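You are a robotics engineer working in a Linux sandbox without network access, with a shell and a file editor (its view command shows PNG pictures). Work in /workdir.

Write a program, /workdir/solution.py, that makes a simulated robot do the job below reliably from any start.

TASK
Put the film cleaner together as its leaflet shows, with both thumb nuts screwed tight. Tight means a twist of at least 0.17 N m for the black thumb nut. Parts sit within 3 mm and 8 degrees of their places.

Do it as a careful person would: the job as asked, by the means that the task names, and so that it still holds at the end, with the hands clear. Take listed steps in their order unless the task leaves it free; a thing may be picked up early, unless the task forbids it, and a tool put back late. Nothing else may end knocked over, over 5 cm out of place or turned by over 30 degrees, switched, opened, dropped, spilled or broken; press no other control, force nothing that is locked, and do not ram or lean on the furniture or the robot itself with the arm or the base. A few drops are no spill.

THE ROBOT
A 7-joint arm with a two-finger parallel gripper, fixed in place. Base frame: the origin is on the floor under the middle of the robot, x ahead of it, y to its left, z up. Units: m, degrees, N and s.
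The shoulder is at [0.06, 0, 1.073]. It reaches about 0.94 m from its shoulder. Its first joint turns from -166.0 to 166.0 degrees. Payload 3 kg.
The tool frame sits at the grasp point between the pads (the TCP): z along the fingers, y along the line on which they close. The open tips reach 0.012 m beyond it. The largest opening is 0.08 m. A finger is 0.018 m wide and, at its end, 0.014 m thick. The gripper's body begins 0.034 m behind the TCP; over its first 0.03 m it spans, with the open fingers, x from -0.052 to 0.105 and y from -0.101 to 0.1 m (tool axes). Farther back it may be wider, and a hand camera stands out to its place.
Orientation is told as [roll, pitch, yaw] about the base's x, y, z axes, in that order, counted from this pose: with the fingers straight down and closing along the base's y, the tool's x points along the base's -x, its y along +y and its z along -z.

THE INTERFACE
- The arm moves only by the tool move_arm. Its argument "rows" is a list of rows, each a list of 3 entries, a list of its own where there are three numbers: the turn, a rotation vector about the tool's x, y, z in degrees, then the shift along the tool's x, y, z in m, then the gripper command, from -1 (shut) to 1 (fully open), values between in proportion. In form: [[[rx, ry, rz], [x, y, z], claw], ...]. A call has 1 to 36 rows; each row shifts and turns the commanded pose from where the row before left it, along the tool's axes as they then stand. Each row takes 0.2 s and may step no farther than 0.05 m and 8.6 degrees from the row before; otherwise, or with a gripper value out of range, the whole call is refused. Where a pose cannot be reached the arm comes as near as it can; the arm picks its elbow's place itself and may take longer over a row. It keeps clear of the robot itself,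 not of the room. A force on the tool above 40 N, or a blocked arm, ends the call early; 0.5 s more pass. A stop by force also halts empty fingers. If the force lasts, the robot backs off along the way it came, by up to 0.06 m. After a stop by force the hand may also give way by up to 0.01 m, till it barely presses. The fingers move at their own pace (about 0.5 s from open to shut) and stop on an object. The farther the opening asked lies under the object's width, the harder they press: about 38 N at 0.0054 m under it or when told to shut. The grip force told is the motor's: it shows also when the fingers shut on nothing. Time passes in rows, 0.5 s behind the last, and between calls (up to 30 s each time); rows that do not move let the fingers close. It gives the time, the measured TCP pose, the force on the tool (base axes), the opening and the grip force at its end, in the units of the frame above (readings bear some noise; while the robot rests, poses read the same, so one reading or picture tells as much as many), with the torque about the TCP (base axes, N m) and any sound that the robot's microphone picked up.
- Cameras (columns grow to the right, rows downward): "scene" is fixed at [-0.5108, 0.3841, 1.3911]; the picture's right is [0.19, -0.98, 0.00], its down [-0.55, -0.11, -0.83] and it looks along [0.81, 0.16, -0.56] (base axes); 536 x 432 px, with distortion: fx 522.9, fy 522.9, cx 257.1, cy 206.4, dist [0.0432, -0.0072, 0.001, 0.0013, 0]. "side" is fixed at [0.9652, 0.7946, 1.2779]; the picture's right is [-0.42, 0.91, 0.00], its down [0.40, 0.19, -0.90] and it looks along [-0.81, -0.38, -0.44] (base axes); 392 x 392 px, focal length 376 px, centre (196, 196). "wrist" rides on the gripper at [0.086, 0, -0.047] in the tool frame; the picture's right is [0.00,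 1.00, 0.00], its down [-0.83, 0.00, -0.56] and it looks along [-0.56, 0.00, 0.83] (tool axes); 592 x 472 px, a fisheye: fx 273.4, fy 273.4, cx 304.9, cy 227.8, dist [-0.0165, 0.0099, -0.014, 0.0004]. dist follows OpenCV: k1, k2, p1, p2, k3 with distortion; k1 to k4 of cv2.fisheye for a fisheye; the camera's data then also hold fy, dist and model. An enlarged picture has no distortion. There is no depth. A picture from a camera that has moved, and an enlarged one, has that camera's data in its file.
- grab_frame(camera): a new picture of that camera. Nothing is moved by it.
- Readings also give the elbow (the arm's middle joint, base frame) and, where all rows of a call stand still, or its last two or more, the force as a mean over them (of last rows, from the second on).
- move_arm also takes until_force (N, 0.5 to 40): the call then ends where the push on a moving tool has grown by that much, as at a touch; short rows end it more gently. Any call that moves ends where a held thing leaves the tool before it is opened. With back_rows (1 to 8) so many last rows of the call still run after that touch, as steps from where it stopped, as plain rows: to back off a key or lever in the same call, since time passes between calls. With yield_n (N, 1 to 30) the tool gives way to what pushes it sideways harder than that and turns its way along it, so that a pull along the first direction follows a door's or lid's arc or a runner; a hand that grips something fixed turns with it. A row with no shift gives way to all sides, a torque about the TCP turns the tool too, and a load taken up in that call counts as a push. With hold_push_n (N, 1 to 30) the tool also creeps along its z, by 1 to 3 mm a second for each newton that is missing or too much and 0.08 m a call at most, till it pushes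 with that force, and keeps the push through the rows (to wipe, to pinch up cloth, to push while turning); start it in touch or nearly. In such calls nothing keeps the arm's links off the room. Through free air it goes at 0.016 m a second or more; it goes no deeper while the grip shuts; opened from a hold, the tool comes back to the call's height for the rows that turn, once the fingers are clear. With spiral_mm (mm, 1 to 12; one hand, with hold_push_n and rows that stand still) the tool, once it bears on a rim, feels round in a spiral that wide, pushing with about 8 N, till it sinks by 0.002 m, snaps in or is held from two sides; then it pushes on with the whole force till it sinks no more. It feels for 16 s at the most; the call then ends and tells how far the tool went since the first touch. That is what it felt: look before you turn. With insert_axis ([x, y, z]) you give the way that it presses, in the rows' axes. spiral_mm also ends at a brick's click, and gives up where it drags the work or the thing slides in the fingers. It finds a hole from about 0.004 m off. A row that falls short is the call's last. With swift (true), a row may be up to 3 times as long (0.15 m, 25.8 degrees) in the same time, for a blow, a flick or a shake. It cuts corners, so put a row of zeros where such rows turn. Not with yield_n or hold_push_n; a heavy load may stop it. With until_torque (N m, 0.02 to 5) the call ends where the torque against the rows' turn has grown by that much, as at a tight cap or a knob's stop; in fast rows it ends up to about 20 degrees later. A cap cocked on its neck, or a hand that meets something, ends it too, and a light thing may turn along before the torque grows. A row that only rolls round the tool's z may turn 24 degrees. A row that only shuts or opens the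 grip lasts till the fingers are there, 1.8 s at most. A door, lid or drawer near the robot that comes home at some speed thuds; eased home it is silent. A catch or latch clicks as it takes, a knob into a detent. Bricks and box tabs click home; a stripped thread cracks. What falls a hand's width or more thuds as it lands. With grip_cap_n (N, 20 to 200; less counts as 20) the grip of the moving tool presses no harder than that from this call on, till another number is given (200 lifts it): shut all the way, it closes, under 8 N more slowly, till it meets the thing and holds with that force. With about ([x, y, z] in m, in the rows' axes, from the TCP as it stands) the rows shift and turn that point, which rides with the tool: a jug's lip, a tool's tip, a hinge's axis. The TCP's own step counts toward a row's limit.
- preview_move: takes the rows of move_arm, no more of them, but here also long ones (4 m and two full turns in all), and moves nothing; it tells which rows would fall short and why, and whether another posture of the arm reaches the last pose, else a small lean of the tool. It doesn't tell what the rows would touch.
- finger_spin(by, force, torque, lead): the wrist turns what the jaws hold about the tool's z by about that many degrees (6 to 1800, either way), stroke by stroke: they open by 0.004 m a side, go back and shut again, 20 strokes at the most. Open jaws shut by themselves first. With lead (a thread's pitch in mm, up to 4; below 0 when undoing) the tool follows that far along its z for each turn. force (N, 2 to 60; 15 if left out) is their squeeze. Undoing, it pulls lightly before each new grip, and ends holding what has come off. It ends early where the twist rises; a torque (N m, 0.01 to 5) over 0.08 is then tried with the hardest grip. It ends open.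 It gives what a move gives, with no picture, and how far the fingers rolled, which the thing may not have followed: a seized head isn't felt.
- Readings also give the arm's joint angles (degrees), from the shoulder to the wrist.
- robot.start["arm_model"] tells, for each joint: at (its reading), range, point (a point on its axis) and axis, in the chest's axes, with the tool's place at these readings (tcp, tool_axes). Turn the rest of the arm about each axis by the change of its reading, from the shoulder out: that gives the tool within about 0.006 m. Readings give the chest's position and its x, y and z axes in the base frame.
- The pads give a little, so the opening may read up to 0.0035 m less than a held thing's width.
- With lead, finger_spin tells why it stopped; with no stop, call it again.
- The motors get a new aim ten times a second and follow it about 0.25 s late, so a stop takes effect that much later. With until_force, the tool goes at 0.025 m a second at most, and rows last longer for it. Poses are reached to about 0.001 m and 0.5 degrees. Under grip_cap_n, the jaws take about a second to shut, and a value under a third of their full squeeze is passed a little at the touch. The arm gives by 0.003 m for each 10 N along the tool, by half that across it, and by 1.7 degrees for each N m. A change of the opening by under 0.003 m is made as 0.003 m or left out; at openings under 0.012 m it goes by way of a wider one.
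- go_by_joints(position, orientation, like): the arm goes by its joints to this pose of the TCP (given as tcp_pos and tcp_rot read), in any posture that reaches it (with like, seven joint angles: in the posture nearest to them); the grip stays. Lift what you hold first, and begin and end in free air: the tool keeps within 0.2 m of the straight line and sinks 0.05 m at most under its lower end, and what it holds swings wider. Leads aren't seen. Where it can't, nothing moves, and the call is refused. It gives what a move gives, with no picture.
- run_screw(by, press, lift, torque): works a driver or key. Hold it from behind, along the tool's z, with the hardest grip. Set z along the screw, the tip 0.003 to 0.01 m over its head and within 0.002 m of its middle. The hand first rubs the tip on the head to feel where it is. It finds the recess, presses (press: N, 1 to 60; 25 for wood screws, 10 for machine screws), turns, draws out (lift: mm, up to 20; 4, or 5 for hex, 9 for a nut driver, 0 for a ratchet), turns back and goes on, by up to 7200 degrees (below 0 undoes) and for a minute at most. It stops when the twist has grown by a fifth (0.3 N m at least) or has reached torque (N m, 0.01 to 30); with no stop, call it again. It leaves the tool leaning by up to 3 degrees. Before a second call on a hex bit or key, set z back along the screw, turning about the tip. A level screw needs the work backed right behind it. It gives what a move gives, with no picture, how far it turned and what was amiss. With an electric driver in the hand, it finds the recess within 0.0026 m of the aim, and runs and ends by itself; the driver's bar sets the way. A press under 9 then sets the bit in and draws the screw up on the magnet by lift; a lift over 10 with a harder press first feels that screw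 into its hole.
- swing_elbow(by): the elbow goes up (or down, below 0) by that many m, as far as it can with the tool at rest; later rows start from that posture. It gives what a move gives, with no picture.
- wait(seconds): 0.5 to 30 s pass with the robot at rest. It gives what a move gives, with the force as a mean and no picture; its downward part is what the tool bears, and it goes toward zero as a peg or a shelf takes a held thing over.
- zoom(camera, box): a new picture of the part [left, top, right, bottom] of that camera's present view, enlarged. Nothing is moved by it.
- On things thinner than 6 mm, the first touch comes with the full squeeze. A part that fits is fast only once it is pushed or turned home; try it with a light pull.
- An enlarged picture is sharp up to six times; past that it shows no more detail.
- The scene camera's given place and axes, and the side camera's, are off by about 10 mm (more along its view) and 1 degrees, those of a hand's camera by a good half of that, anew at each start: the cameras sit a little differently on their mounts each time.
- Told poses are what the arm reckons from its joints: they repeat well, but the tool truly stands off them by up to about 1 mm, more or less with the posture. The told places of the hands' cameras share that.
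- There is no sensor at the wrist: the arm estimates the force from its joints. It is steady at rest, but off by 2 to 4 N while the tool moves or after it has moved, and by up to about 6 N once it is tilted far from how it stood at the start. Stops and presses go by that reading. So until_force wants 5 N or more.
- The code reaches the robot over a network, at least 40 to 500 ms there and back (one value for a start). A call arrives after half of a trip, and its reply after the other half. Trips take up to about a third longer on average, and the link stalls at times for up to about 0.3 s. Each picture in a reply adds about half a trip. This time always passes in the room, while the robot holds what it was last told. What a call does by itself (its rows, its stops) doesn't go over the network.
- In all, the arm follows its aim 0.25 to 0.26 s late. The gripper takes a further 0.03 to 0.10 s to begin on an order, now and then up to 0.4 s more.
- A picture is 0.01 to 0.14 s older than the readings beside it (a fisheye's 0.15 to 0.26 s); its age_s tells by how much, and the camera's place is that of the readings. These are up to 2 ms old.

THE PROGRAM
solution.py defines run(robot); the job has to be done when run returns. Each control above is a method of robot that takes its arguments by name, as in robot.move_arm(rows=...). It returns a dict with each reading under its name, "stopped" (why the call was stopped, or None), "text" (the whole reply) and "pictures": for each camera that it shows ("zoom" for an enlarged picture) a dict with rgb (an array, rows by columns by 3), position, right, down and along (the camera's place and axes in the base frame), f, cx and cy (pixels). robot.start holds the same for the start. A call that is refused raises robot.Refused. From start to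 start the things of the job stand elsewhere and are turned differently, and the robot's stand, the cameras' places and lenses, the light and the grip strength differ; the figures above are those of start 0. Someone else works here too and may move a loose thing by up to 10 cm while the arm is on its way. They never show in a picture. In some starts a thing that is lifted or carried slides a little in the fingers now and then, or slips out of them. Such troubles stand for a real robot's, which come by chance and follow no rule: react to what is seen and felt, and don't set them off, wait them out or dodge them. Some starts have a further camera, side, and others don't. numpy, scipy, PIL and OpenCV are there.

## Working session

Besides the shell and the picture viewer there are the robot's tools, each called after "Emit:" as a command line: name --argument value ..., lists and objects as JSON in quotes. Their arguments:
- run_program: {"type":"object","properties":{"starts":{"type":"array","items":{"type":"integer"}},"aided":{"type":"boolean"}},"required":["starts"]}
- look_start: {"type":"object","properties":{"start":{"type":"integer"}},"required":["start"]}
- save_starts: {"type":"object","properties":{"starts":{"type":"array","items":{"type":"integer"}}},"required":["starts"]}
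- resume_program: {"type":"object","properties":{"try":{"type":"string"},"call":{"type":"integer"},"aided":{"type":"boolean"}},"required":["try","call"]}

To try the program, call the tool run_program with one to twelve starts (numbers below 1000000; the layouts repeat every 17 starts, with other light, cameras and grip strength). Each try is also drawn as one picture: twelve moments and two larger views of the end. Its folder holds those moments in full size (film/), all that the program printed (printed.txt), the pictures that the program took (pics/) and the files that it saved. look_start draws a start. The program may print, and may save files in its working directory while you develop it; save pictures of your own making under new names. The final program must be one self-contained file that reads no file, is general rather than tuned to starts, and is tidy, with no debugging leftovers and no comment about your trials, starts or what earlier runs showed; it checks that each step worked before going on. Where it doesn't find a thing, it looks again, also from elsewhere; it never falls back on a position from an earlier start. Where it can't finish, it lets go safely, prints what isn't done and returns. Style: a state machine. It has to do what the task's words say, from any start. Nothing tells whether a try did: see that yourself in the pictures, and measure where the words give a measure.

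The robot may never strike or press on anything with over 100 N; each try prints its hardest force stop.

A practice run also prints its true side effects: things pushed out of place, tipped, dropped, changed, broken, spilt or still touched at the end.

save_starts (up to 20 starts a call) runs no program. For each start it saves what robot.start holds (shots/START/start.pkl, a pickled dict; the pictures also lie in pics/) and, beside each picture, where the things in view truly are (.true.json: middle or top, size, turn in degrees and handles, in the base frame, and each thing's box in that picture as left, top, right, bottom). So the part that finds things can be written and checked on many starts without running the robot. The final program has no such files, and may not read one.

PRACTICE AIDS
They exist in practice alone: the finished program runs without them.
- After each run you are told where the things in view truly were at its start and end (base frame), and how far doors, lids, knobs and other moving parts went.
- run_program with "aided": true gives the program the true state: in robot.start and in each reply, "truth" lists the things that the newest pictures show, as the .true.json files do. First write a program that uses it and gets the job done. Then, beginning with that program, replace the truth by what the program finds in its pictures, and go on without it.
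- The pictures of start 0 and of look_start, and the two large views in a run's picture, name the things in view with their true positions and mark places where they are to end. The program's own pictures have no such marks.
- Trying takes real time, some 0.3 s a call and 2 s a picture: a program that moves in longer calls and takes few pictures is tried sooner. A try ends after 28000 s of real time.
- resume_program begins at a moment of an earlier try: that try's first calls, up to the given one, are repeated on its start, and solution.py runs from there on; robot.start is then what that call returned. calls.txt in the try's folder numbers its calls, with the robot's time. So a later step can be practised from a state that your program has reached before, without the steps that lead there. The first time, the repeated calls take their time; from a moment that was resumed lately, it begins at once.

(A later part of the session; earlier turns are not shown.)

```bash
cd /workdir && cat src/a_geom.py src/b_models.py
```

```text
"""Assembles the film cleaner: four rolls, two pressure blocks, the bridge and two thumb nuts.

Everything is found with the cameras. Shapes are matched to picture edges, grasps are planned
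against a model of the hand and the bench, and a state machine checks every step.
Lengths are in metres, angles in degrees, poses are 4 x 4 matrices.
"""
import contextlib
import enum
import functools
import itertools
from collections import namedtuple

import cv2
import numpy as np
from scipy.spatial import ConvexHull, cKDTree
from scipy.spatial.transform import Rotation

X, Y, Z = np.eye(3)
FINGERS_DOWN = np.diag([-1.0, 1.0, -1.0, 1.0])


# ---------------------------------------------------------------- poses

def shift(x=0.0, y=0.0, z=0.0):
    pose = np.eye(4)
    pose[:3, 3] = x, y, z
    return pose


def turn(axis, degrees):
    pose = np.eye(4)
    pose[:3, :3] = cv2.Rodrigues(np.radians(degrees) * np.asarray(axis, float))[0]
    return pose


def twist(six):
    """The pose of a shift and a rotation vector (radians)."""
    pose = shift(*six[:3])
    pose[:3, :3] = cv2.Rodrigues(np.asarray(six[3:], float))[0]
    return pose


def inverse(pose):
    back = np.eye(4)
    back[:3, :3] = pose[:3, :3].T
    back[:3, 3] = -pose[:3, :3].T @ pose[:3, 3]
    return back


def apply(pose, points):
    return np.asarray(points, float) @ pose[:3, :3].T + pose[:3, 3]


def unit(vectors):
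    vectors = np.asarray(vectors, float)
    return vectors / (np.linalg.norm(vectors, axis=-1, keepdims=True) + 1e-12)


def rotation_between(a, b):
    """The rotation vector (degrees, in a's axes) that turns pose a into pose b."""
    return np.degrees(Rotation.from_matrix(a[:3, :3].T @ b[:3, :3]).as_rotvec())


def angle_between(a, b):
    return float(np.degrees(np.arccos(np.clip((np.sum(a[:3, :3] * b[:3, :3]) - 1) / 2, -1, 1))))


def distance(a, b):
    return float(np.linalg.norm(a[:3, 3] - b[:3, 3]))


def slant(direction):
    """How far a direction is from straight up."""
    return float(np.degrees(np.arccos(np.clip(direction[2], -1, 1))))


def heading(vector):
    return float(np.degrees(np.arctan2(vector[1], vector[0])))


def wrapped(degrees, period=360.0):
    return (degrees + period / 2) % period - period / 2


def righting(up):
    """The shortest turn that makes a direction point straight up."""
    return turn(unit(np.cross(up + 1e-6 * X, Z)), slant(up))


def upright(position, yaw):
    return shift(*position) @ turn(Z, yaw)


def downward(position, yaw):
    return upright(position, yaw) @ FINGERS_DOWN


# ---------------------------------------------------------------- shapes

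class Solid:
    """A convex body. A hollow one marks a hole's mouth; a steel one lacks its part's colour."""

    def __init__(self, corners, drawn=True, hollow=False, steel=False):
        self.corners = np.asarray(corners, float)
        self.drawn, self.hollow, self.steel = drawn, hollow, steel
        hull = ConvexHull(self.corners)
        _, first, face = np.unique(hull.equations.round(5) + 0.0, axis=0,
                                   return_index=True, return_inverse=True)
        self.planes = hull.equations[first]
        self.triangles = self.corners[hull.simplices]
        self.edges = []
        for i, neighbours in enumerate(hull.neighbors):
            for k, j in enumerate(neighbours):
                a, b = self.planes[face[i]], self.planes[face[j]]
                if i < j and a[:3] @ b[:3] < 0.9999:
                    self.edges.append((*np.delete(self.triangles[i], k, axis=0), a, b))


def corners(xs, ys, zs):
    return list(itertools.product(xs, ys, zs))


def grid(xs, ys, step, zs):
    return np.stack(np.meshgrid(np.arange(*xs, step), np.arange(*ys, step), zs), -1).reshape(-1, 3)


def both(half):
    return -half, half


def box(xs, ys, zs, drawn=True):
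    return Solid(corners(xs, ys, zs), drawn)


def ring(radius, height, sides, centre=(0.0, 0.0)):
    angles = np.arange(sides) * 2 * np.pi / sides
    return np.c_[centre[0] + radius * np.cos(angles), centre[1] + radius * np.sin(angles),
                 np.full(sides, height)]


def post(profile, centre=(0.0, 0.0), sides=24, **looks):
    """A round body about z from (radius, height) pairs."""
    return Solid(np.vstack([ring(r, z, sides, centre) for r, z in profile]), **looks)


def mouth(radius, height, centre=(0.0, 0.0), **looks):
    return post([(radius, height - 1e-4), (radius, height + 1e-4)], centre, 16, hollow=True, **looks)


def rod(profile, sides, steel=False):
    """A round body about x from (radius, x) pairs."""
    return Solid(np.vstack([ring(r, x, sides) for r, x in profile])[:, [2, 0, 1]], steel=steel)


class Shape:
    """Several solids, with points along their edges and all over their skin."""

    def __init__(self, solids, spacing=0.002):
        self.solids, self.spacing = solids, spacing
        self.corners = np.vstack([s.corners for s in solids])
        self.low, self.high = self.corners.min(axis=0), self.corners.max(axis=0)
        self.planes = np.vstack([s.planes for s in solids])
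        self.first_plane = np.cumsum([0] + [len(s.planes) for s in solids[:-1]])
        rows = []
        for solid in solids:
            for a, b, left, right in solid.edges if solid.drawn else []:
                count = max(1, round(np.linalg.norm(b - a) / spacing))
                rows += [np.r_[a + (b - a) * (k + 0.5) / count, unit(b - a), left, right,
                               -1 if solid.hollow else 1, solid.steel] for k in range(count)]
        rows = np.reshape(rows, (-1, 16))
        self.points, self.tangents, self.left, self.right, self.sense, self.steel = np.split(
            rows, [3, 6, 10, 14, 15], axis=1)
        self.sharp = np.sum(self.left[:, :3] * self.right[:, :3], axis=1) < 0.84

    def hull(self):
        return self.corners[ConvexHull(self.corners).vertices]

    def skin(self):
        points = []
        for a, b, c in np.vstack([s.triangles for s in self.solids]):
            n = int(np.linalg.norm([b - a, c - a, c - b], axis=1).max() / self.spacing) + 1
            i, j = np.triu_indices(n + 1)
            points.append(a + np.outer(i / n, b - a) + np.outer(1 - j / n, c - a))
        points = np.vstack(points)
        return points[np.unique(np.round(points / (2 * self.spacing)), axis=0, return_index=True)[1]]

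    def hides(self, eye, points, swell=-0.0002):
        """Which points the shape hides from the eye (all in the shape's frame)."""
        rays = points - eye + 1e-12
        near, far = (self.low - swell - eye) / rays, (self.high + swell - eye) / rays
        hit = np.minimum(near, far).max(axis=1, initial=0.0) < np.maximum(near, far).min(axis=1, initial=1.0)
        if hit.any():
            slope = rays[hit] @ self.planes[:, :3].T
            slope[np.abs(slope) < 1e-12] = 1e-12
            crossing = (swell - self.planes[:, :3] @ eye - self.planes[:, 3]) / slope
            enter = np.maximum.reduceat(np.where(slope < 0, crossing, 0.0), self.first_plane, axis=1)
            leave = np.minimum.reduceat(np.where(slope > 0, crossing, 1.0), self.first_plane, axis=1)
            hit[hit] = np.any(np.maximum(enter, 0.0) < np.minimum(leave, 1.0), axis=1)
        return hit

    def depth(self, points):
        """How far the points lie outside the shape (a lower bound; below zero inside)."""
        heights = points @ self.planes[:, :3].T + self.planes[:, 3]
        return np.maximum.reduceat(heights, self.first_plane, axis=1).min(axis=1)

    def outline(self, eye):
        """Edge points seen from the eye, their tangents, outward normals on the rim, and which are steel."""
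        left = self.left[:, :3] @ eye + self.left[:, 3] > 0
        right = self.right[:, :3] @ eye + self.right[:, 3] > 0
        rim = left ^ right
        seen = np.flatnonzero(rim | (self.sharp & left))
        seen = seen[~self.hides(eye, self.points[seen])]
        outward = unit(self.left[seen, :3] + self.right[seen, :3]) * (rim[:, None] * self.sense)[seen]
        return self.points[seen], self.tangents[seen], outward, self.steel[seen, 0] > 0


# ---------------------------------------------------------------- the kit, the bench and the hand

BENCH_HEIGHT = 0.74
STUD_X, STUD_TOP, PILLAR_TOP = 0.088, 0.148, 0.130
UPRIGHT_X, UPRIGHT_TOP, SLOT_FLOOR, BASE_TOP = 0.062, 0.1155, 0.027, 0.010
PAD_MIDDLE = 0.0027


def frame_shape():
    """The frame, from the bench top under its middle; x runs from upright to upright."""
    solids = [box(both(0.104), both(0.0376), (0.0, BASE_TOP))]
    for end in (-1, 1):
        xs = (end * 0.057, end * 0.067)
        for side in (-1, 1):
            stem = corners(xs, (side * 0.00435, side * 0.024), (BASE_TOP, 0.1125))
            tip = corners((end * 0.059, end * 0.065), (side * 0.00635, side * 0.024), [UPRIGHT_TOP])
            solids.append(Solid(stem + tip))
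        centre = (end * STUD_X, 0.0)
        solids += [box(xs, both(0.005), (BASE_TOP, SLOT_FLOOR), drawn=False),
                   post([(0.007, BASE_TOP), (0.007, PILLAR_TOP)], centre),
                   post([(0.003, PILLAR_TOP), (0.003, STUD_TOP - 0.002), (0.002, STUD_TOP)], centre, 16)]
    return Shape(solids)


def roll_shape(radius):
    solids = [rod([(r, end * x) for r, x in ((radius, 0.0492), (radius - 0.0008, 0.050)) for end in (-1, 1)], 28)]
    for end in (-1, 1):
        collar, shaft = ((0.006, 0.050), (0.006, 0.0548), (0.0048, 0.056)), ((0.004, 0.056), (0.004, 0.0712), (0.0032, 0.072))
        solids += [rod([(r, end * x) for r, x in profile], 14, steel=True) for profile in (collar, shaft)]
    return Shape(solids)


@functools.cache
def hand_shape(gap, margin=0.0, camera=True):
    """The gripper with its camera, in the tool frame; all but the fingers swell by the margin."""
    housing = [(0.072, -0.058), (0.090, -0.045), (0.108, -0.064), (0.089, -0.080)]
    boom = [(0.025, -0.099), (0.025, -0.087), (0.082, -0.074), (0.078, -0.062)]
    bodies = [corners(both(0.019), both(0.099), [-0.034]) + corners(both(0.021), both(0.101), [-0.044])
              + corners(both(0.024), (-0.098, 0.103), [-0.104]) + corners(both(0.008), [0.103], [-0.126])
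              + corners(both(0.032), both(0.025), (-0.088, -0.100)),
              [*ring(0.046, -0.104, 12), *ring(0.046, -0.190, 12)] + corners(both(0.040), [-0.089], (-0.108, -0.150)),
              corners((-0.052, -0.025), both(0.018), (-0.043, -0.080)),
              [(x, y, z) for x, z in housing for y in both(0.013)],
              [(x, y, z) for x, z in boom for y in both(0.006)]]
    swell = np.array(corners(*[both(margin)] * 3))
    solids = [Solid((np.array(body)[:, None] + swell).reshape(-1, 3), drawn=False)
              for body in (bodies if camera else bodies[:1])]
    for side in (-1, 1):
        def across(*ys):
            return [side * (gap / 2 + y) for y in ys]
        pad = (corners(both(0.009), across(0.0, 0.0145), (-0.0065, 0.009))
               + corners(both(0.0065), across(0.0, 0.0145), [0.0115]))
        shank = (corners(both(0.009), across(0.008, 0.016), [-0.0065])
                 + corners(both(0.0105), across(0.010, 0.027), (-0.024, -0.036)))
        solids += [Solid(pad, drawn=False), Solid(shank, drawn=False)]
    return Shape(solids)


FRAME = frame_shape()

# Ends of some edges on the finger at +y, with y counted from its pad's face.
FINGER_EDGES = np.array([[(8.90, 9.35, 8.56), (8.87, 9.44, -6.50)], [(10.4, 7.99, -6.39), (-6.86, 8.03, -6.31)],
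                         [(6.31, 2.00, 11.09), (6.36, 9.05, 11.16)], [(8.88, 14.27, 8.35), (9.11, 14.26, -6.93)],
                         [(8.85, 16.11, -6.81), (11.16, 25.1, -23.71)], [(-8.77, 1.0, -5.81), (-8.83, 7.71, -5.95)]]) / 1000

# What is screwed to the bench beside the frame, in the frame's axes: tray, plate, racks.
FITTINGS = Shape([box((0.143, 0.277), (-0.077, 0.108), (0.0, 0.004)),
                  box((0.143, 0.152), (-0.077, 0.108), (0.0, 0.024)),
                  box((0.268, 0.277), (-0.077, 0.108), (0.0, 0.024)),
                  box((0.310, 0.350), (0.010, 0.100), (0.0, 0.004)),
                  box((-0.257, -0.190), (-0.007, 0.168), (0.0, 0.050)),
                  box((-0.252, -0.221), (-0.165, -0.025), (0.0, 0.026))], 0.003)
BENCH_FRONT, CRATES_X = -0.215, 0.58

# The room that the other work on the bench takes up, in the frame's axes.
NEIGHBOURS = Shape([box((-0.45, -0.27), (-0.17, 0.19), (0.0, 0.06)),
                    Solid(corners((-0.55, -0.20), (0.20, 0.39), [0.0]) + corners((-0.55, -0.20), [0.39], [0.265]))], 0.006)

# The leaflet on its stand, from the middle of its lower edge.
LEAFLET_SLOPE, LEAFLET_CARD = np.array([0.0, 0.190, 0.265]), 0.004
LEAFLET = Shape([Solid(corners(both(0.210), (0.0, 0.193), [0.0])
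                       + corners(both(0.210), LEAFLET_SLOPE[1:2], LEAFLET_SLOPE[2:]))], 0.004)

# A way to pinch a part: the axis along which the jaws close, and the pads' middle on the part.
Pinch = namedtuple("Pinch", "axis width spot cost")
# A way for a part to lie on the bench: how it is turned, a rank that grows with the work of getting
# it the right way up, how far off it may be set down (degrees), and the yaws that look different.
Rest = namedtuple("Rest", "pose rank slack yaws")
HALF_ROUND, ALL_ROUND = range(0, 180, 12), range(0, 360, 12)


class Kind:
    """One sort of part. The core is a cloud of points within its coloured body."""

    def __init__(self, name, colour, count, shape, pinches, rests, symmetries):
        self.name, self.colour, self.count, self.shape = name, colour, count, shape
        self.pinches, self.rests, self.symmetries = pinches, rests, symmetries
        body = Shape(shape.solids[:1], 0.003)
        middle, half = (body.high + body.low) / 2, (body.high - body.low) / 2
        self.core = middle + (body.skin - middle) * (1 - 0.0025 / half)


def roll_kind(colour, radius):
    places = [(along, 2 * radius) for along in (0.0, 0.012, 0.021, 0.032, 0.043)] + [(0.066, 0.008)]
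    pinches = [Pinch(turn(X, lean)[:3, 1], width, along * X + turn(X, lean)[:3, 2] * high,
                     0.02 * abs(lean) + 700 * along ** 2 + 200 * high)
               for lean in (0, -5, 5, -10, 10, -14, 14) for reach, width in places
               for along in {reach, -reach} for high in (0.0, 0.003, 0.0055)]
    symmetries = [turn(Z, yaw) @ turn(X, lean) for yaw in (0, 180) for lean in range(-60, 61, 5)]
    return Kind(f"{colour} roll", colour, 2, roll_shape(radius), pinches,
                [Rest(np.eye(4), 0, 30, HALF_ROUND)], symmetries)


def small_pinches(shape, yaws, flats, heights):
    """Pinches all round a small part; square ones on its flats are much preferred."""
    pinches = []
    for yaw, lean in itertools.product(yaws, (0, -7, 7, -14, 14)):
        forward, axis, _ = (turn(Z, yaw) @ turn(X, lean))[:3, :3].T
        askew = 1.0 * (yaw % flats != 0) + 0.12 * abs(lean)
        spots = itertools.product([0.0], heights[:2]) if askew else \
            itertools.product((0.0, -0.005, 0.005, -0.009, 0.009), heights)
        pinches += [Pinch(axis, np.ptp(shape.corners @ axis), aside * forward + high * Z,
                          askew + 150 * abs(aside) + 100 * abs(high - heights[0])) for aside, high in spots]
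    return pinches + [Pinch(Z, shape.high[2] - shape.low[2], spot, 2.0) for spot in ring(0.004, 0.0, 4)]


def block_kind():
    shape = Shape([box(both(0.0085), both(0.011), (0.0, 0.012)),
                   box((0.0055, 0.0085), both(0.011), (-0.006, 0.0)),
                   box((-0.0085, -0.0055), both(0.011), (-0.006, 0.0)),
                   box(both(0.004), both(0.004), (-0.012, 0.0))])
    pinches = small_pinches(shape, range(0, 180, 15), 90, (0.010, 0.013, 0.006, 0.002, -0.002))
    rests = [Rest(np.eye(4), 0, 3, HALF_ROUND), Rest(turn(X, 180), 3, 0, HALF_ROUND)]
    for sign, yaws in ((1, ALL_ROUND), (-1, ())):
        rests += [Rest(turn(Y, sign * 90), 1, 20, yaws), Rest(turn(X, sign * 40.6), 1, 0, yaws),
                  Rest(turn(X, sign * 90), 2, 20, yaws)]
    return Kind("pressure block", "red", 2, shape, pinches, rests, [turn(Z, 0), turn(Z, 180)])


def bridge_kind():
    shape = Shape([box(both(0.099), both(0.013), both(0.004))]
                  + [mouth(0.0035, z, (x, 0.0)) for x in both(STUD_X) for z in both(0.004)])
    places = [along for reach in (0.015, 0.03, 0.05, 0.07, 0.091) for along in both(reach)]
    pinches = [Pinch(Y, 0.026, np.array([along, 0.0, high]), 400 * along ** 2 + 200 * (high - 0.006))
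               for along in places for high in (0.006, 0.008)]
    pinches += [Pinch(turn(X, lean)[:3, 2], 0.008, np.array([along, aside, 0.0]), 1 + 400 * along ** 2)
                for along in places for aside in both(0.007) for lean in (0, -10, 10)]
    return Kind("bridge", "yellow", 1, shape, pinches, [Rest(np.eye(4), 0, 68, HALF_ROUND)],
                [turn(Z, 0), turn(Z, 180)])


def nut_kind():
    shape = Shape([post([(0.012, -0.0025), (0.012, 0.0075)], sides=12),
                   post([(0.007, -0.0075), (0.007, -0.0025)], sides=12)]
                  + [mouth(0.0033, z, steel=True) for z in both(0.0075)])
    pinches = small_pinches(shape, range(15, 180, 30), 15, (0.006, 0.009, 0.002, -0.003, -0.006))
    rests = [Rest(np.eye(4), 0, 20, (0, 10, 20)), Rest(turn(X, 180), 3, 0, (0, 10, 20))]
    for yaw in range(15, 360, 30):
        yaws = ALL_ROUND if yaw == 15 else ()
        rests += [Rest(turn(X, 90) @ turn(Z, yaw), 2, 18, yaws), Rest(turn(X, 46) @ turn(Z, yaw), 1, 0, yaws)]
    return Kind("thumb nut", "black", 2, shape, pinches, rests,
                [turn(Z, yaw) for yaw in range(0, 360, 30)])


WHITE_ROLL, BLUE_ROLL = roll_kind("white", 0.013), roll_kind("blue", 0.011)
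BLOCK, BRIDGE, NUT = block_kind(), bridge_kind(), nut_kind()
ROLLS, SMALL = (BLUE_ROLL, WHITE_ROLL), (BLOCK, NUT)
KINDS = (*ROLLS, BRIDGE, *SMALL)

Part = namedtuple("Part", "kind pose")

# The leaflet's steps: each part with its place on the frame.
STEPS = [Part(WHITE_ROLL, shift(z=0.031)), Part(BLUE_ROLL, shift(z=0.055)),
         Part(BLUE_ROLL, shift(z=0.077)), Part(WHITE_ROLL, shift(z=0.101)),
         Part(BLOCK, shift(-UPRIGHT_X, 0.0, 0.117)), Part(BLOCK, shift(UPRIGHT_X, 0.0, 0.117)),
         Part(BRIDGE, shift(z=PILLAR_TOP + 0.004)),
         Part(NUT, shift(-STUD_X, 0.0, 0.1455)), Part(NUT, shift(STUD_X, 0.0, 0.1455))]
```

```bash
cd /workdir && cat src/c_view.py src/d0_fit.py
```

```text
# ---------------------------------------------------------------- pictures

def ramp(values, start, end):
    return np.clip((values - start) / (end - start), 0, 1)


def band(values, a, b, c, d):
    return np.minimum(ramp(values, a, b), ramp(values, d, c))


def told_pose(picture):
    pose = shift(*picture["position"])
    pose[:3, :3] = Rotation.from_matrix(np.c_[picture["right"], picture["down"], picture["along"]]).as_matrix()
    return pose


class View:
    """One picture. For the hand's camera, the carrier is the tool's pose when it was taken."""

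    def __init__(self, picture, camera=None, gap=0.0):
        self.f, self.centre = picture["f"], np.array([picture["cx"], picture["cy"]]) - 0.5
        self.lens, self.dist = picture.get("model"), picture.get("dist")
        self.camera, self.gap = camera, gap
        self.carrier = told_pose(picture) @ inverse(camera.told_mount if camera else np.eye(4))
        self.rgb = cv2.GaussianBlur(picture["rgb"].astype(np.float32), (0, 0), 0.8)
        self.size = np.array(self.rgb.shape[1::-1])
        self.members, self.edge_maps = {}, {}

    @property
    def pose(self):
        return self.carrier @ self.camera.mount if self.camera else self.carrier

    @property
    def eye(self):
        return self.pose[:3, 3]

    def pixels(self, local):
        """Where points given in the camera's axes appear."""
        x, y, z = np.moveaxis(local, -1, 0)
        if self.lens == "fisheye":
            radius = np.hypot(x, y) + 1e-12
            angle = np.arctan2(radius, z)
            scale = angle * np.polyval([*self.dist[::-1], 1], angle ** 2) / radius
            scale = np.where(angle < 1.02, scale, 1e3)
            return np.stack([x * scale, y * scale], -1) * self.f + self.centre
        x, y = x / np.maximum(z, 1e-6), y / np.maximum(z, 1e-6)
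        if self.lens is not None:
            k1, k2, p1, p2, k3 = self.dist
            r2 = np.minimum(x * x + y * y, 1.0)
            scale = np.polyval([k3, k2, k1, 1], r2)
            x, y = (x * scale + 2 * p1 * x * y + p2 * (r2 + 2 * x * x),
                    y * scale + 2 * p2 * x * y + p1 * (r2 + 2 * y * y))
        return np.clip(np.stack([x, y], -1) * self.f + self.centre, -1e4, 1e4)

    def project(self, points):
        return self.pixels(apply(inverse(self.pose), points))

    def covers(self, pixels, margin=2):
        return np.all((pixels > margin) & (pixels < self.size - 1 - margin), axis=-1)

    def sample(self, image, pixels):
        """Values of an image at a table of pixels."""
        return cv2.remap(image, pixels.astype(np.float32), None, cv2.INTER_LINEAR,
                         borderMode=cv2.BORDER_REPLICATE)

    def lookup(self, image, pixels):
        """Values of an image at a list of pixels."""
        columns, rows = np.moveaxis(np.clip(np.round(pixels), 0, self.size - 1).astype(int), -1, 0)
        return image[rows, columns]

    def tones(self):
        """Each pixel's tint and lightness, as logarithms over those of the bare bench."""
        log = np.log(self.rgb + 8)
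        light = log.mean(axis=2)
        tint = log - light[..., None]
        if self.camera is None or self.camera.bench is None:
            grey = (np.abs(tint).max(axis=2) < 0.2) & (self.rgb.min(axis=2) > 30)
            return tint - np.median(tint[grey], axis=0), light - np.median(light[grey])
        tint -= self.camera.bench_tint
        pixels = self.project(self.camera.bench)
        pixels = pixels[self.covers(pixels) & (np.abs(self.lookup(tint, pixels)).max(axis=1) < 0.03)]
        if len(pixels) < 30:
            return tint, light - np.median(light)
        across, down = np.moveaxis(np.indices(self.size).T - self.centre, -1, 0) / self.f
        basis = np.stack([np.ones_like(down), across, down, across ** 2 + down ** 2], -1)
        terms, levels = self.lookup(basis, pixels), self.lookup(light, pixels)
        shading = np.array([np.median(levels), 0.0, 0.0, 0.0])
        for width in (0.3, 0.15, 0.1):
            weighted = terms.T / (1 + ((levels - terms @ shading) / width) ** 2) ** 2 / len(levels)
            shading = np.linalg.solve(weighted @ terms + np.diag([0, 0.005, 0.005, 0.005]), weighted @ levels)
        return tint, light - (basis @ shading).astype(np.float32)

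    def member(self, colour):
        """How well each pixel fits a colour, from 0 to 1. Close-ups allow for shade and sheen."""
        if colour not in self.members:
            tint, light = self.tones
            red, green, blue = np.moveaxis(tint, -1, 0)
            warmth = cv2.GaussianBlur(red - blue, (0, 0), 1.0)
            ease = float(self.lens is None)
            self.members[colour] = {
                "blue": lambda: ramp(blue - red + 0.3 * ease, 0.5 - 0.1 * ease, 0.8),
                "red": lambda: ramp(red - green + 0.2 * ease, 0.35, 0.7) * ramp(green - blue, 0.7, 0.45),
                "yellow": lambda: ramp(green - blue + 0.2 * ease, 0.35, 0.75) * ramp(red - green, 0.55, 0.4),
                "white": lambda: band(warmth, *[0.03, 0.055, 0.09, 0.115] + ease * np.array([-0.015, -0.01, 0.015, 0.05]))
                * ramp(light + 0.3 * ease, -0.35, -0.05),
                "black": lambda: ramp(light - 0.3 * ease, -0.25, -0.7) * band(warmth, -0.18, -0.1, 0.1, 0.18),
                "paper": lambda: ramp(warmth, 0.02, 0.05) * ramp(light, 0.0, 0.2),
                "slate": lambda: band(blue - red, 0.1, 0.25, 0.6, 0.85) * band(green - red, 0.03, 0.1, 0.4, 0.6),
            }[colour]().astype(np.float32)
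        return self.members[colour]

    def edges(self, radius):
        """For each of eight directions, how clear and how near (in pixels) a sharp edge is."""
        if radius not in self.edge_maps:
            level = cv2.GaussianBlur(self.rgb.mean(axis=2), (0, 0), 2) + 30
            down, right = np.gradient(self.rgb, axis=(0, 1))
            slopes = [np.linalg.norm(right * np.float32(np.cos(angle)) + down * np.float32(np.sin(angle)), axis=2) / level
                      for angle in np.arange(8) * np.pi / 8]
            disc = cv2.getStructuringElement(cv2.MORPH_ELLIPSE, (2 * radius + 1,) * 2)
            clear = [ramp(slopes[k] - 1.5 * slopes[k - 4], 0.015, 0.07) for k in range(8)]
            self.edge_maps[radius] = np.array([cv2.GaussianBlur(cv2.dilate(image, disc), (0, 0), radius) for image in clear])
        return self.edge_maps[radius]


class Sight:
    """Where a picture would be taken from."""

    def __init__(self, tool, mount, gap):
        self.carrier, self.eye, self.gap = tool, apply(tool, mount[:3, 3]), gap


def hider(things):
    """A test for which points the hand, or one of these things, hides in a view."""
    def hidden(view, points):
        blocked = np.zeros(len(points), bool)
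        hand = [(hand_shape(round(view.gap, 3), 0.001, camera=False), view.carrier)]
        for shape, pose in hand + things:
            back = inverse(pose)
            blocked |= shape.hides(apply(back, view.eye), apply(back, points))
        return blocked
    return hidden

# ---------------------------------------------------------------- matching shapes to edges

class Trace:
    """The edge points of a shape as they should appear in one view."""

    def __init__(self, view, shape, in_camera, hidden=None):
        self.view = view
        points, tangents, outward, steel = shape.outline(inverse(in_camera)[:3, 3])
        local = apply(in_camera, points)
        keep = view.covers(view.pixels(local), 4) & (local[:, 2] > 0.01)
        if hidden is not None and keep.any():
            keep[keep] = ~hidden(view, apply(view.pose, local[keep]))
        self.points, local = points[keep], local[keep]
        self.pixels = view.pixels(local)
        along = view.pixels(apply(in_camera, self.points + 1e-3 * tangents[keep])) - self.pixels
        out = view.pixels(apply(in_camera, self.points + 1e-3 * outward[keep])) - self.pixels
        self.along = unit(along)
        self.normals = self.along[:, ::-1] * [1, -1]
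        self.normals *= np.where(np.sum(out * self.normals, axis=1) < 0, -1, 1)[:, None]
        self.rim, self.steel = outward[keep].any(axis=1), steel[keep]
        self.scale = view.f / np.linalg.norm(local, axis=1)
        self.length = np.minimum(np.linalg.norm(along, axis=1) * 1e3 / self.scale, 1.0)

    def profile(self, image, offsets):
        """The image across each edge point, at these offsets in pixels."""
        across = self.pixels[:, None] + offsets[..., None] * self.normals[:, None]
        return sum(self.view.sample(image, across + k * self.along[:, None]) for k in (-1, 0, 1)) / 3

    def search(self, reach, colour=None):
        """The offset to the likeliest edge within reach, and how clear that edge is (0 to 1)."""
        span = np.maximum(reach * self.scale, 2.0)
        steps = np.linspace(-1.4, 1.4, 29)
        offsets = span[:, None] * steps
        half = np.maximum(0.1 * span, 0.7)[:, None]
        step = self.profile(self.view.rgb, offsets + half) - self.profile(self.view.rgb, offsets - half)
        level = self.profile(self.view.rgb, offsets).mean(axis=(1, 2))[:, None] + 30
        strength = np.linalg.norm(step, axis=2) / level
        if colour is not None and self.view.lens is not None:
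            member = self.view.member(colour)
            inside = self.profile(member, offsets - half - 1)
            drop = inside - self.profile(member, offsets + half + 1)
            fitting = np.where(self.rim[:, None], np.clip(2 * drop, 0.05, 1), 0.5 * inside)
            strength *= np.where(self.steel[:, None], 0.25, fitting)
        middle = strength[:, 1:-1]
        peak = (middle >= strength[:, :-2]) & (middle >= strength[:, 2:])
        best = np.argmax(np.sqrt(middle) * peak * np.exp(-steps[1:-1] ** 2), axis=1) + 1
        rows = np.arange(len(best))
        before, top, after = (strength[rows, best + k] for k in (-1, 0, 1))
        fine = np.clip(0.5 * (before - after) / np.minimum(before - 2 * top + after, -1e-9), -1, 1)
        clear = np.clip((top - 0.02) / 0.08, 0, 1) * peak[rows, best - 1]
        return span * (steps[best] + 0.1 * fine), clear, span


def fit(sightings, spread, reaches, hidden=None, colour=None, start=0.0):
    """Finds the small changes that bring shapes onto the edges in their pictures.

    A sighting is (view, shape, place), where place(changes) is the shape's pose in the camera.
    The spread tells how large each change may be expected to be. Sheen and blur may swell or shrink
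    a coloured rim a little. Also returns which share of that rim lies on an edge (of the whole
    outline, if no colour is given), and which share of the rest.
    """
    changes = np.zeros(len(spread)) + start
    soft = colour in ("white", "blue") or sightings[0][0].lens is not None
    spread = np.r_[spread, 1e-9 if colour is None else 0.0003 if soft else 0.0001]
    for reach in reaches:
        terms = []
        for view, shape, place in sightings:
            trace = Trace(view, shape, place(changes), hidden)
            if len(trace.points) < 5:
                continue
            offset, clear, span = trace.search(reach, colour)
            slopes = [np.sum((view.pixels(apply(place(changes + 1e-5 * e), trace.points))
                              - trace.pixels) * trace.normals, axis=1) / 1e-5 / span
                      for e in np.eye(len(changes))]
            main = (trace.rim & ~trace.steel) | (colour is None)
            terms.append(np.column_stack([offset / span, clear, trace.length, main, *slopes, main * trace.scale / span]))
        if not terms:
            return changes, 0.0, 0.0
        offset, clear, length, main, *slopes = np.vstack(terms).T
        slopes, step = np.array(slopes), np.zeros(len(spread))
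        for width in (1.0, 0.6, 0.4, 0.3):
            weighted = slopes * clear * length / (1 + ((offset - step @ slopes) / width) ** 2) ** 2
            step = np.linalg.solve(weighted @ slopes.T + np.diag(spread ** -2.0),
                                   weighted @ offset - np.r_[changes, 0.0] / spread ** 2)
        changes = changes + step[:-1]
    matched = clear * (np.abs(offset - step @ slopes) < 0.75)
    return changes, *(matched @ share / (share.sum() + 1e-9) for share in (length * main, length * (1 - main)))


def scan(views, shape, pose, hidden, shifts):
    """For each shift of a shape, the share of its outline that then lies near edges."""
    total, length = np.zeros(len(shifts)), 1e-9
    for view in views:
        trace = Trace(view, shape, inverse(view.pose) @ pose, hidden)
        if len(trace.points) < 5:
            continue
        some = slice(None, None, len(trace.points) // 120 + 1)
        pixels = trace.pixels[some, None]
        slopes = (view.project(apply(pose, trace.points[some])[:, None] + 1e-3 * np.eye(3)) - pixels) * 1e3
        spots = np.clip(pixels + 0.5 + shifts @ slopes, 0, view.size - 1).astype(int)
        directions = np.round(np.arctan2(*trace.normals[some, ::-1].T) * 8 / np.pi).astype(int) % 8
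        edges = view.edges(max(1, round(0.0006 * view.f / np.linalg.norm(pose[:3, 3] - view.eye))))
        total += trace.length[some] @ edges[directions[:, None], spots[..., 1], spots[..., 0]] * some.step
        length += trace.length.sum()
    return total / length
```

```bash
cd /workdir && cat src/d1_find.py src/e_arm.py
```

```text
# ---------------------------------------------------------------- finding things

# A part as the pictures show it, and how well they bear it out (0 to 1).
Find = namedtuple("Find", "part score")
SURE = 0.45

# Where loose parts are sought, in the frame's axes: low over the bench, and all over the frame.
VOXELS = np.vstack([grid((-0.20, 0.46), (-0.25, 0.38), 0.004, np.arange(0.006, 0.04, 0.005)),
                    grid(both(0.13), both(0.09), 0.004, np.arange(0.041, 0.17, 0.005))])


def bodies(parts):
    return [(part.kind.shape, part.pose) for part in parts]


def spot_frame(view, middle, half, step, yaws):
    """The best place for the frame's base plate, by its colour, and how well it stands out."""
    ticks = np.arange(-half, half, step)
    xs, ys = np.meshgrid(middle[0] + ticks, middle[1] + ticks)
    pixels = view.project(np.stack([xs, ys, np.full_like(xs, BENCH_HEIGHT + BASE_TOP)], -1))
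    slate = view.sample(view.member("slate"), pixels) * view.covers(pixels)
    ticks = np.arange(-round(0.144 / step), round(0.144 / step) + 1) * step
    offsets = np.stack(np.meshgrid(ticks, ticks), -1)
    options = []
    for yaw in yaws:
        outside = np.max(np.abs(offsets @ turn(Z, yaw)[:2, :2]) - FRAME.high[:2], axis=2)
        plate, border = outside < 0, (outside > 0.002) & (outside < 0.025)
        response = cv2.filter2D(slate, -1, (plate / plate.sum() - border / border.sum()).astype(np.float32))
        best = np.unravel_index(response.argmax(), response.shape)
        options.append((response[best], upright([xs[best], ys[best], BENCH_HEIGHT], yaw)))
    return max(options, key=lambda option: option[0])


def find_leaflet(views, frame):
    """Where the leaflet stands, by the white margin along its lower edge and its sides."""
    along, up = np.linspace(-0.2, 0.2, 40), np.linspace(0.01, 0.1, 10)[:, None] * unit(LEAFLET_SLOPE)
    margin = np.vstack([np.outer(along, X) + 0.005 * unit(LEAFLET_SLOPE), up + 0.205 * X, up - 0.205 * X])
    beside = np.vstack([np.outer(along, X) - 0.005 * Y, up + 0.216 * X, up - 0.216 * X])

    def contrast(pose):
        total = 0.0
        for view in views:
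            inner, outer = (view.project(apply(frame @ pose, points)) for points in (margin, beside))
            paper = view.member("paper")
            total += np.sum((view.lookup(paper, inner) - view.lookup(paper, outer)) * view.covers(inner))
        return total / len(views) / len(margin)

    pose = shift(0.08, 0.22)
    for step in (0.004, 0.001):
        pose = max((pose @ shift(y=k * step) @ turn(Z, 400 * step * j)
                    for k in range(-22, 23) for j in range(-7, 8)), key=contrast)
        pose = max((pose @ shift(x=k * step) for k in range(-45, 46)), key=contrast)
    edged, _, _ = align(views, LEAFLET, frame @ pose, hider([(FRAME, frame)]), (0.005, 0.004, 0.003, 0.002, 0.002),
                        (0.004, 0.004, 0.0001, 0.01, 0.01, 1.5))
    return edged @ shift(y=-LEAFLET_CARD), contrast(pose)


def align(views, shape, guess, hidden, reaches, spread, axes=None, colour=None, start=(0, 0, 0)):
    """Moves a shape from a guess to where the views show it, starting with a given shift.

    The spread gives the expected shifts (m) and turns (degrees) along the axes, the base's if none.
    """
    pivot = shift(*guess[:3, 3])
    if axes is not None:
        pivot[:3, :3] = axes[:3, :3]
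    local = inverse(pivot) @ guess
    sightings = [(view, shape, lambda changes, seen=inverse(view.pose) @ pivot: seen @ twist(changes) @ local)
                 for view in views]
    spread = [*spread[:3], *np.radians(spread[3:])]
    changes, support, detail = fit(sightings, spread, reaches, hidden, colour, [*start, 0, 0, 0])
    return pivot @ twist(changes) @ local, support, detail


def filled(views, part, hidden):
    """How much of what should be seen of a part has its colour."""
    points = apply(part.pose, part.kind.core)
    values = []
    for view in views:
        pixels = view.project(points)
        pixels = pixels[view.covers(pixels) & ~hidden(view, points)]
        values.extend(view.lookup(view.member(part.kind.colour), pixels))
    return np.sum(values) / max(len(values), 0.2 * len(points))


def match(views, guess, hidden, reaches, spread=(0.01, 0.01, 0.01, 6, 6, 17), axes=None, start=(0, 0, 0)):
    """Finds a part near a guess. A roll keeps the guess's turn about its own axis."""
    kind = guess.kind
    pose, support, detail = align(views, kind.shape, guess.pose, hidden, reaches, spread, axes, kind.colour, start)
    if kind in ROLLS:
        pose[:3, 1] = unit(np.cross(guess.pose[:3, 2], pose[:3, 0]))
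        pose[:3, 2] = np.cross(pose[:3, 0], pose[:3, 1])
    part = Part(kind, pose)
    if views[0].lens is None:
        return Find(part, (0.6 * support + 0.4 * detail) * min(1.0, filled(views, part, hidden) / 0.6))
    return Find(part, (0.8 * support + 0.2 * detail) * filled(views, part, hidden))


def best_of(finds):
    return max(finds, key=lambda find: find.score)


def long_guesses(kind, cloud):
    """Poses of a roll or the bridge along the fullest line through a cloud, and its points."""
    half, thick = kind.core[:, 0].max(), kind.shape.high[1] + 0.003
    ends = cloud[np.random.default_rng(0).integers(len(cloud), size=(150, 2))]
    middles, axes = ends.mean(axis=1), unit(ends[:, 1] - ends[:, 0])
    for _ in range(4):
        offsets = cloud - middles[:, None]
        along = np.einsum("ijk,ik->ij", offsets, axes)
        near = (np.abs(along) < half + 0.02) & (np.sum(offsets ** 2, axis=2) - along ** 2 < thick ** 2)
        near = near[np.argmax(near.sum(axis=1) * (np.abs(axes[:, 2]) < 0.9))]
        middles = cloud[near].mean(axis=0, keepdims=True)
        axes = np.linalg.svd(cloud[near] - middles, full_matrices=False)[2][:1]
    middle, axis = middles[0], axes[0]
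    low, high = np.percentile((cloud[near] - middle) @ axis, [1, 99])
    places = [(low + high) / 2] + ([low + half, high - half] if abs(high - low - 2 * half) > 0.012 else [])
    rolls = (0, 45, 90, -45) if kind is BRIDGE and middle[2] > BENCH_HEIGHT + 0.011 else (0,)
    return [upright(middle + place * axis, heading(axis)) @ turn(Y, slant(axis) - 90) @ turn(X, roll)
            for place in places for roll in rolls], near


def small_guesses(kind, cloud, views):
    """Poses of a block or nut where a cloud is most like a blob, and the points there."""
    contrast = 0.0
    for view in views:
        local, member = apply(inverse(view.pose), cloud)[:, None], view.member(kind.colour)
        inner, outer = (view.lookup(member, view.pixels(local + ring(radius, 0.0, 10))).mean(axis=1)
                        for radius in (0.005, 0.018))
        contrast += np.maximum(inner - outer, 0) ** 2 * view.covers(view.pixels(local[:, 0]))
    middle = cloud[np.argmax(contrast)]
    near = np.linalg.norm((cloud - middle) * [1, 1, 0.5], axis=1) < 0.016
    tips = [0] * 4 if kind is BLOCK else [90] * 4 + [0]
    return [upright(middle - 0.002 * Z, 45 * k) @ turn(X, tip) for k, tip in enumerate(tips)], near


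def settled(part, top):
    """A roll or the bridge that is all but flat on the bench, laid flat; others no lower than they can be."""
    pose, height = part.pose.copy(), part.kind.shape.high[2]
    if part.kind in SMALL:
        pose[2, 3] = max(pose[2, 3], top + 0.0075)
    elif pose[2, 3] + 0.05 * abs(pose[2, 0]) < top + height + 0.0025:
        pose = upright([*pose[:2, 3], top + height], heading(pose[:3, 0]))
    return Part(part.kind, pose)


def plausible(part, things, mirages):
    """From 1 down to 0, as a part reaches into other things or is where a look has found nothing."""
    core = apply(part.pose, part.kind.core)
    inside = np.any([shape.depth(apply(inverse(pose), core)) < 0 for shape, pose in things], axis=0)
    refuted = sum(other.kind is part.kind and distance(other.pose, part.pose) < 0.012 for other in mirages)
    return ramp(inside.mean(), 0.4, 0.1) * 0.75 ** refuted


def find_parts(views, frame, leaflet, seated, mirages):
    """The loose parts that the views agree on."""
    voxels = apply(frame, VOXELS)
    pixels = [view.project(voxels).astype(np.float32) for view in views]
    inside = np.array([view.covers(spots) for view, spots in zip(views, pixels)])
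    found = []
    for kind in KINDS:
        alike = [part for part in seated if part.kind is kind]
        wanted = kind.count - len(alike)
        if not wanted:
            continue
        things = [(FRAME, frame), (FITTINGS, frame)] + bodies(seated + [find.part for find in found])
        hidden = hider(things)
        before = hider([(LEAFLET, leaflet)] + bodies(alike))
        votes = inside * [view.lookup(view.member(kind.colour), spots) for view, spots in zip(views, pixels)]
        likely = np.flatnonzero(votes.sum(axis=0) > 1.2)
        cloud, votes = voxels[likely], votes[:, likely]
        seen = inside[:, likely] & [~hidden(view, cloud) & ~before(view, 2 * cloud - view.eye) for view in views]
        cloud = cloud[np.sum(votes * seen, axis=0) > np.maximum(1.2, 0.65 * seen.sum(axis=0))]
        finds = []
        for _ in range(wanted + (8 if kind is NUT else 3)):
            if len(cloud) < 8 or sum(find.score > 0.7 for find in finds) >= wanted:
                break
            guesses, near = small_guesses(kind, cloud, views) if kind in SMALL else long_guesses(kind, cloud)
            rough = best_of(match(views, Part(kind, pose), hidden, (0.008, 0.006, 0.004)) for pose in guesses)
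            find = match(views, rough.part, hidden, (0.004, 0.003, 0.002))
            find = Find(find.part, find.score * plausible(find.part, things, mirages))
            if find.score > SURE:
                near |= kind.shape.depth(apply(inverse(find.part.pose), cloud)) < 0.006
            cloud = cloud[~near]
            twins = [other for other in finds if distance(find.part.pose, other.part.pose) < 0.014]
            finds = [other for other in finds if not any(other is twin for twin in twins)] + [best_of(twins + [find])]
        finds = [find for find in finds if find.score > 0.3
                 and all(distance(find.part.pose, part.pose) > 0.012 for part in alike)]
        found += sorted(finds, key=lambda find: -find.score)[:wanted]
    return [settled(find.part, frame[2, 3]) for find in found]


def pinpoint(views, kind, poses, hidden, slack, spread, axes=None, tries=2):
    """Finds in close-ups a part that is within some slack (along the axes) of one of the poses."""
    shifts = np.array(corners(*(np.linspace(-half, half, 2 * round(half / 0.0014) + 1) for half in slack)))
    doubt = 0.04 * np.sum((shifts / slack) ** 2, axis=1)
    turned = shifts if axes is None else shifts @ axes[:3, :3].T
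    scores = np.array([scan(views, kind.shape, pose, hidden, turned) - doubt for pose in poses])
    reaches = (0.002, 0.0015, 0.001, 0.001, 0.0007)
    return [match(views, Part(kind, poses[k]), hidden, reaches, spread, axes, shifts[scores[k].argmax()])
            for k in np.argsort(-scores.max(axis=1))[:tries]]


def find_lie(views, part, hidden, floating):
    """Tries every way in which a block or nut can lie. Floating tells how far a pose is from rest."""
    kind = part.kind
    middle = np.maximum(part.pose[:3, 3], [-9, -9, BENCH_HEIGHT + 0.010])
    poses = [upright(middle, yaw) @ rest.pose for rest in kind.rests for yaw in rest.yaws]
    finds = pinpoint(views, kind, poses, hidden, (0.009, 0.009, 0.006), (0.006, 0.006, 0.004, 10, 10, 10), tries=12)
    return best_of(Find(find.part, find.score - 30 * np.clip(floating(find.part) - 0.002, 0, 0.004)) for find in finds)


def find_held(view, held, tool, hidden):
    """A part in the fingers, which may have slid or swung between the pads."""
    kind, spread = held.kind, (0.0006, 0.001, 0.0006, 1.5, 2, 1.5)
    find, = pinpoint([view], kind, [tool @ held.pose], hidden, (0.003, 0.0015, 0.003), spread, tool)
    spread = (0.003, 0.001, 0.003, 1.5, 2, 1.5)
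    swings = [tool @ turn(Y, pitch) @ held.pose for pitch in np.arange(-30, 31, 5 if kind in SMALL else 2)]
    slid = best_of(pinpoint([view], kind, swings, hidden, (0.010, 0.0015, 0.008), spread, tool, 4))
    return slid if slid.score > find.score + 0.06 else find


def find_near(views, part, hidden):
    """A part that is about where it was seen before."""
    poses = [upright(part.pose[:3, 3], yaw) @ shift(*-part.pose[:3, 3]) @ part.pose for yaw in (0, -2, 2, -4, 4)]
    return best_of(pinpoint(views, part.kind, poses, hidden, (0.007, 0.007, 0.003), (0.004, 0.004, 0.001, 1.5, 1.5, 3)))


def find_seated(views, kind, seat, hidden):
    """A part in or a little above its seat."""
    poses = [raised(seat, 0.003) @ turn(Z, yaw) for yaw in ((0, 10, 20) if kind is NUT else (0,))]
    return best_of(pinpoint(views, kind, poses, hidden, (0.003, 0.003, 0.006), (0.003, 0.003, 0.005, 4, 4, 4), seat))


class FingerEdges:
    """Some sharp edges of the fingers, which tie the camera's mount to the tool."""

    def __init__(self, gap):
        ends = np.vstack([(FINGER_EDGES + gap / 2 * Y) * [1, side, 1] for side in (-1, 1)])
        self.points = np.linspace(ends[:, 0], ends[:, 1], 14)[1:-1].reshape(-1, 3)
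        self.tangents = np.tile(unit(ends[:, 1] - ends[:, 0]), (12, 1))

    def outline(self, eye):
        return self.points, self.tangents, np.zeros_like(self.points), np.zeros(len(self.points), bool)


class Camera:
    """The hand's camera. Its true mount and the tint of the bench are measured on the job."""

    def __init__(self, robot, arm):
        self.robot, self.arm = robot, arm
        picture = robot.start["pictures"]["wrist"]
        self.mount = self.told_mount = inverse(arm.pose) @ told_pose(picture)
        self.lens = View(picture, self)
        self.bench = self.bench_tint = None

    def wide(self):
        return View(self.robot.grab_frame(camera="wrist")["pictures"]["wrist"], self, self.arm.gap)

    def close(self, points, margin=0.012):
        """An enlarged picture of where these points are, as far as they are in view."""
        local = apply(inverse(self.arm.pose @ self.mount), points)
        pixels = self.lens.pixels(local[:, None] + ring(margin, 0.0, 8)).reshape(-1, 2)
        pixels = pixels[self.lens.covers(pixels)]
        if len(pixels) < 8:
            return self.wide()
        middle = (pixels.min(axis=0) + pixels.max(axis=0)) / 2
        half = np.clip(np.ptp(pixels, axis=0).max() / 2, 40, 175)
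        middle = np.clip(middle, half, self.lens.size - half)
        window = [int(edge) for edge in (*(middle - half), *(middle + half))]
        return View(self.robot.zoom(camera="wrist", box=window)["pictures"]["zoom"], self, self.arm.gap)

    def calibrate(self, frame, wides, closes, fingers):
        """Fits the mount and the frame's pose together. Returns that pose and its support."""
        mixed = wides[:2] + closes
        for views, weight, sink, reaches in ((wides, 0, 0.002, (12, 12, 8, 8, 6, 4, 4, 3, 2)),
                                             (mixed, 0, 0.005, (3, 2, 2, 1, 1, 0.7)),
                                             (mixed, 8, 0.003, (2, 1.5, 1, 1, 0.7))):
            def moved(changes, frame=frame):
                return frame @ twist([*changes[6:9], 0, 0, changes[9]])

            sightings = [(view, FRAME, lambda changes, view=view: inverse(view.pose @ twist(changes[:6])) @ moved(changes))
                         for view in views]
            sightings += [(fingers, FingerEdges(fingers.gap), lambda changes: inverse(self.mount @ twist(changes[:6])))] * weight
            spread = [0.003] * 3 + [0.008] * 3 + [0.01, 0.01, sink, 0.03]
            changes, support, _ = fit(sightings, spread, np.array(reaches) / 1000)
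            self.mount, frame = self.mount @ twist(changes[:6]), moved(changes)
        return frame, support

    def learn_bench(self, view, frame):
        self.bench = apply(frame, grid((-0.18, 0.40), (-0.20, 0.20), 0.005, [0.0]))
        pixels = view.project(self.bench)
        log = np.log(view.lookup(view.rgb, pixels[view.covers(pixels)]) + 8)
        self.bench_tint = np.median(log - log.mean(axis=1, keepdims=True), axis=0)

# ---------------------------------------------------------------- the arm

ARM_LENGTH, WRIST_BACK, WRIST_ASIDE = 0.719, 0.207, 0.088


class Setback(Exception):
    """A step did not work; the state machine decides what to do about it."""


class Arm:
    """Moves in base-frame poses. Every move starts from the measured pose, so that errors do not add up."""

    def __init__(self, robot):
        self.robot = robot
        self.reading = robot.start
        self.claw = 1.0
        model = robot.start["arm_model"]
        chest = shift(*robot.start["chest position"])
        chest[:3, :3] = np.transpose(robot.start["chest axes"])
        self.joint_points = apply(chest, model["point"])
        self.joint_axes = unit(np.array(model["axis"]) @ chest[:3, :3].T)
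        self.rest_angles = np.array(model["at"])
        self.limits = np.array(model["range"])
        self.rest_pose = self.pose
        self.shoulder = self.joint_points[0]

    @property
    def pose(self):
        pose = shift(*self.reading["tcp_pos"])
        pose[:3, :3] = Rotation.from_euler("xyz", self.reading["tcp_rot"], degrees=True).as_matrix()
        return pose @ FINGERS_DOWN

    @property
    def gap(self):
        return self.reading["finger_gap"]

    @property
    def force(self):
        return np.array(self.reading["wrist_force"])

    def forward(self, angles):
        """The tool's pose at these joint angles, its Jacobian, and where the joints are."""
        chain, points, axes = np.eye(4), [], []
        for point, axis, angle in zip(self.joint_points, self.joint_axes, angles - self.rest_angles):
            points.append(apply(chain, point))
            axes.append(chain[:3, :3] @ axis)
            link = turn(axis, angle)
            link[:3, 3] = point - link[:3, :3] @ point
            chain = chain @ link
        tool = chain @ self.rest_pose
        return tool, np.c_[np.cross(axes, tool[:3, 3] - points), axes].T, points

    def split(self, pose):
        """A pose's lean (a rotation vector) and its yaw, unwrapped as the last joint has it."""
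        axis = np.cross(-Z, pose[:3, 2])
        lean = unit(axis) * np.arccos(np.clip(-pose[2, 2], -1, 1))
        yaw = heading(-(twist([0, 0, 0, *-lean]) @ pose)[:3, 0])
        middle = heading(pose[:3, 3] - self.shoulder) - self.limits[6].mean()
        return lean, middle + wrapped(yaw - middle)

    def off_centre(self, pose):
        """How far the last joint is from the middle of its range at a pose."""
        return heading(pose[:3, 3] - self.shoulder) - self.limits[6].mean() - self.split(pose)[1]

    def beyond(self, pose):
        """A quick test for poses that are too far off for the outstretched arm."""
        x, y, z = apply(inverse(pose), self.shoulder)
        return np.hypot(z + WRIST_BACK, np.hypot(x, y) - WRIST_ASIDE) > ARM_LENGTH

    def comfortable(self, point):
        """The point at the same height and bearing that is at an easy distance."""
        return np.r_[self.shoulder[:2] + 0.55 * unit(point[:2] - self.shoulder[:2]), point[2]]

    def forearm(self, pose):
        """Where the wrist and the elbow are at a pose, or None if it is not well within reach."""
        bearing = heading(pose[:3, 3] - self.shoulder)
        angles = np.array([bearing, 30.0, 0.0, 115.0, 0.0, 35.0, bearing - self.split(pose)[1]])
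        ease = np.array([1.0, 1.0, 0.3, 1.0, 0.3, 1.0, 1.0])
        for _ in range(20):
            tool, jacobian, joints = self.forward(angles)
            error = np.r_[pose[:3, 3] - tool[:3, 3],
                          tool[:3, :3] @ np.radians(rotation_between(tool, pose))]
            if np.abs(error).max() < 1e-3:
                room = np.minimum(angles - self.limits[:, 0], self.limits[:, 1] - angles)
                stretched = angles[3] - self.limits[3, 0] < 25
                return None if stretched or np.any(room < [5, 5, 5, 3, 15, 8, 14]) else (joints[5], joints[3])
            step = ease * jacobian.T.dot(np.linalg.solve(jacobian * ease @ jacobian.T + 2e-5 * np.eye(6), error))
            angles = angles + np.degrees(step) / max(1.0, np.abs(step).max() / 0.5)
        return None

    def between(self, start, end, stride=0.04):
        """Poses from start to end, no more than one row apart."""
        (lean0, yaw0), (lean1, yaw1) = self.split(start), self.split(end)
        angle = np.hypot(np.degrees(np.linalg.norm(lean1 - lean0)), yaw1 - yaw0)
        if angle_between(start, end) < 3.0:
            yaw1, angle = yaw0 + wrapped(yaw1 - yaw0), 0.0
        count = int(max(distance(start, end) / stride, angle / 7.0)) + 1
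        return [twist([*(start[:3, 3] * (1 - s) + end[:3, 3] * s), *(lean0 * (1 - s) + lean1 * s)])
                @ downward(np.zeros(3), yaw0 * (1 - s) + yaw1 * s)
                for s in np.arange(1, count + 1) / count]

    def send(self, rows, **options):
        self.reading = self.robot.move_arm(rows=rows, **options)
        return self.reading["stopped"]

    def still(self, count=1):
        return [[[0.0, 0.0, 0.0], [0.0, 0.0, 0.0], self.claw]] * count

    def follow(self, goals, stride=0.04, **options):
        """Goes through the goals in straight lines. Returns why it stopped early, if it did."""
        poses = [self.pose]
        for goal in goals:
            if distance(poses[-1], goal) > 0.0003 or angle_between(poses[-1], goal) > 0.3:
                poses += self.between(poses[-1], goal, stride) + [goal]
        rows = [[rotation_between(a, b).tolist(), (inverse(a) @ b)[:3, 3].tolist(), self.claw]
                for a, b in itertools.pairwise(poses)]
        for first in range(0, len(rows), 36):
            stopped = self.send(rows[first:first + 36], **options)
            aim = poses[min(first + 36, len(rows))]
            if stopped or distance(aim, self.pose) > 0.008 or angle_between(aim, self.pose) > 4:
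                return stopped or "it fell short"
        return None

    def go(self, *goals, stride=0.04, **options):
        stopped = self.follow(goals, stride, **options)
        if stopped:
            raise Setback(f"the arm stopped: {stopped}")

    def open_to(self, gap):
        self.claw = float(np.clip(gap / 0.04 - 1, -1, 1))
        self.send(self.still())

    def shut(self, force):
        self.claw = -1.0
        self.send(self.still(), grip_cap_n=force)
        self.send(self.still())


    def spin(self, degrees, torque):
        """Screws down what is between the jaws. Returns why it stopped, or an empty string."""
        self.reading = self.robot.finger_spin(by=degrees, force=20, torque=torque, lead=1.0)
        self.claw = self.gap / 0.04 - 1
        return self.reading["stopped"] or ""
```

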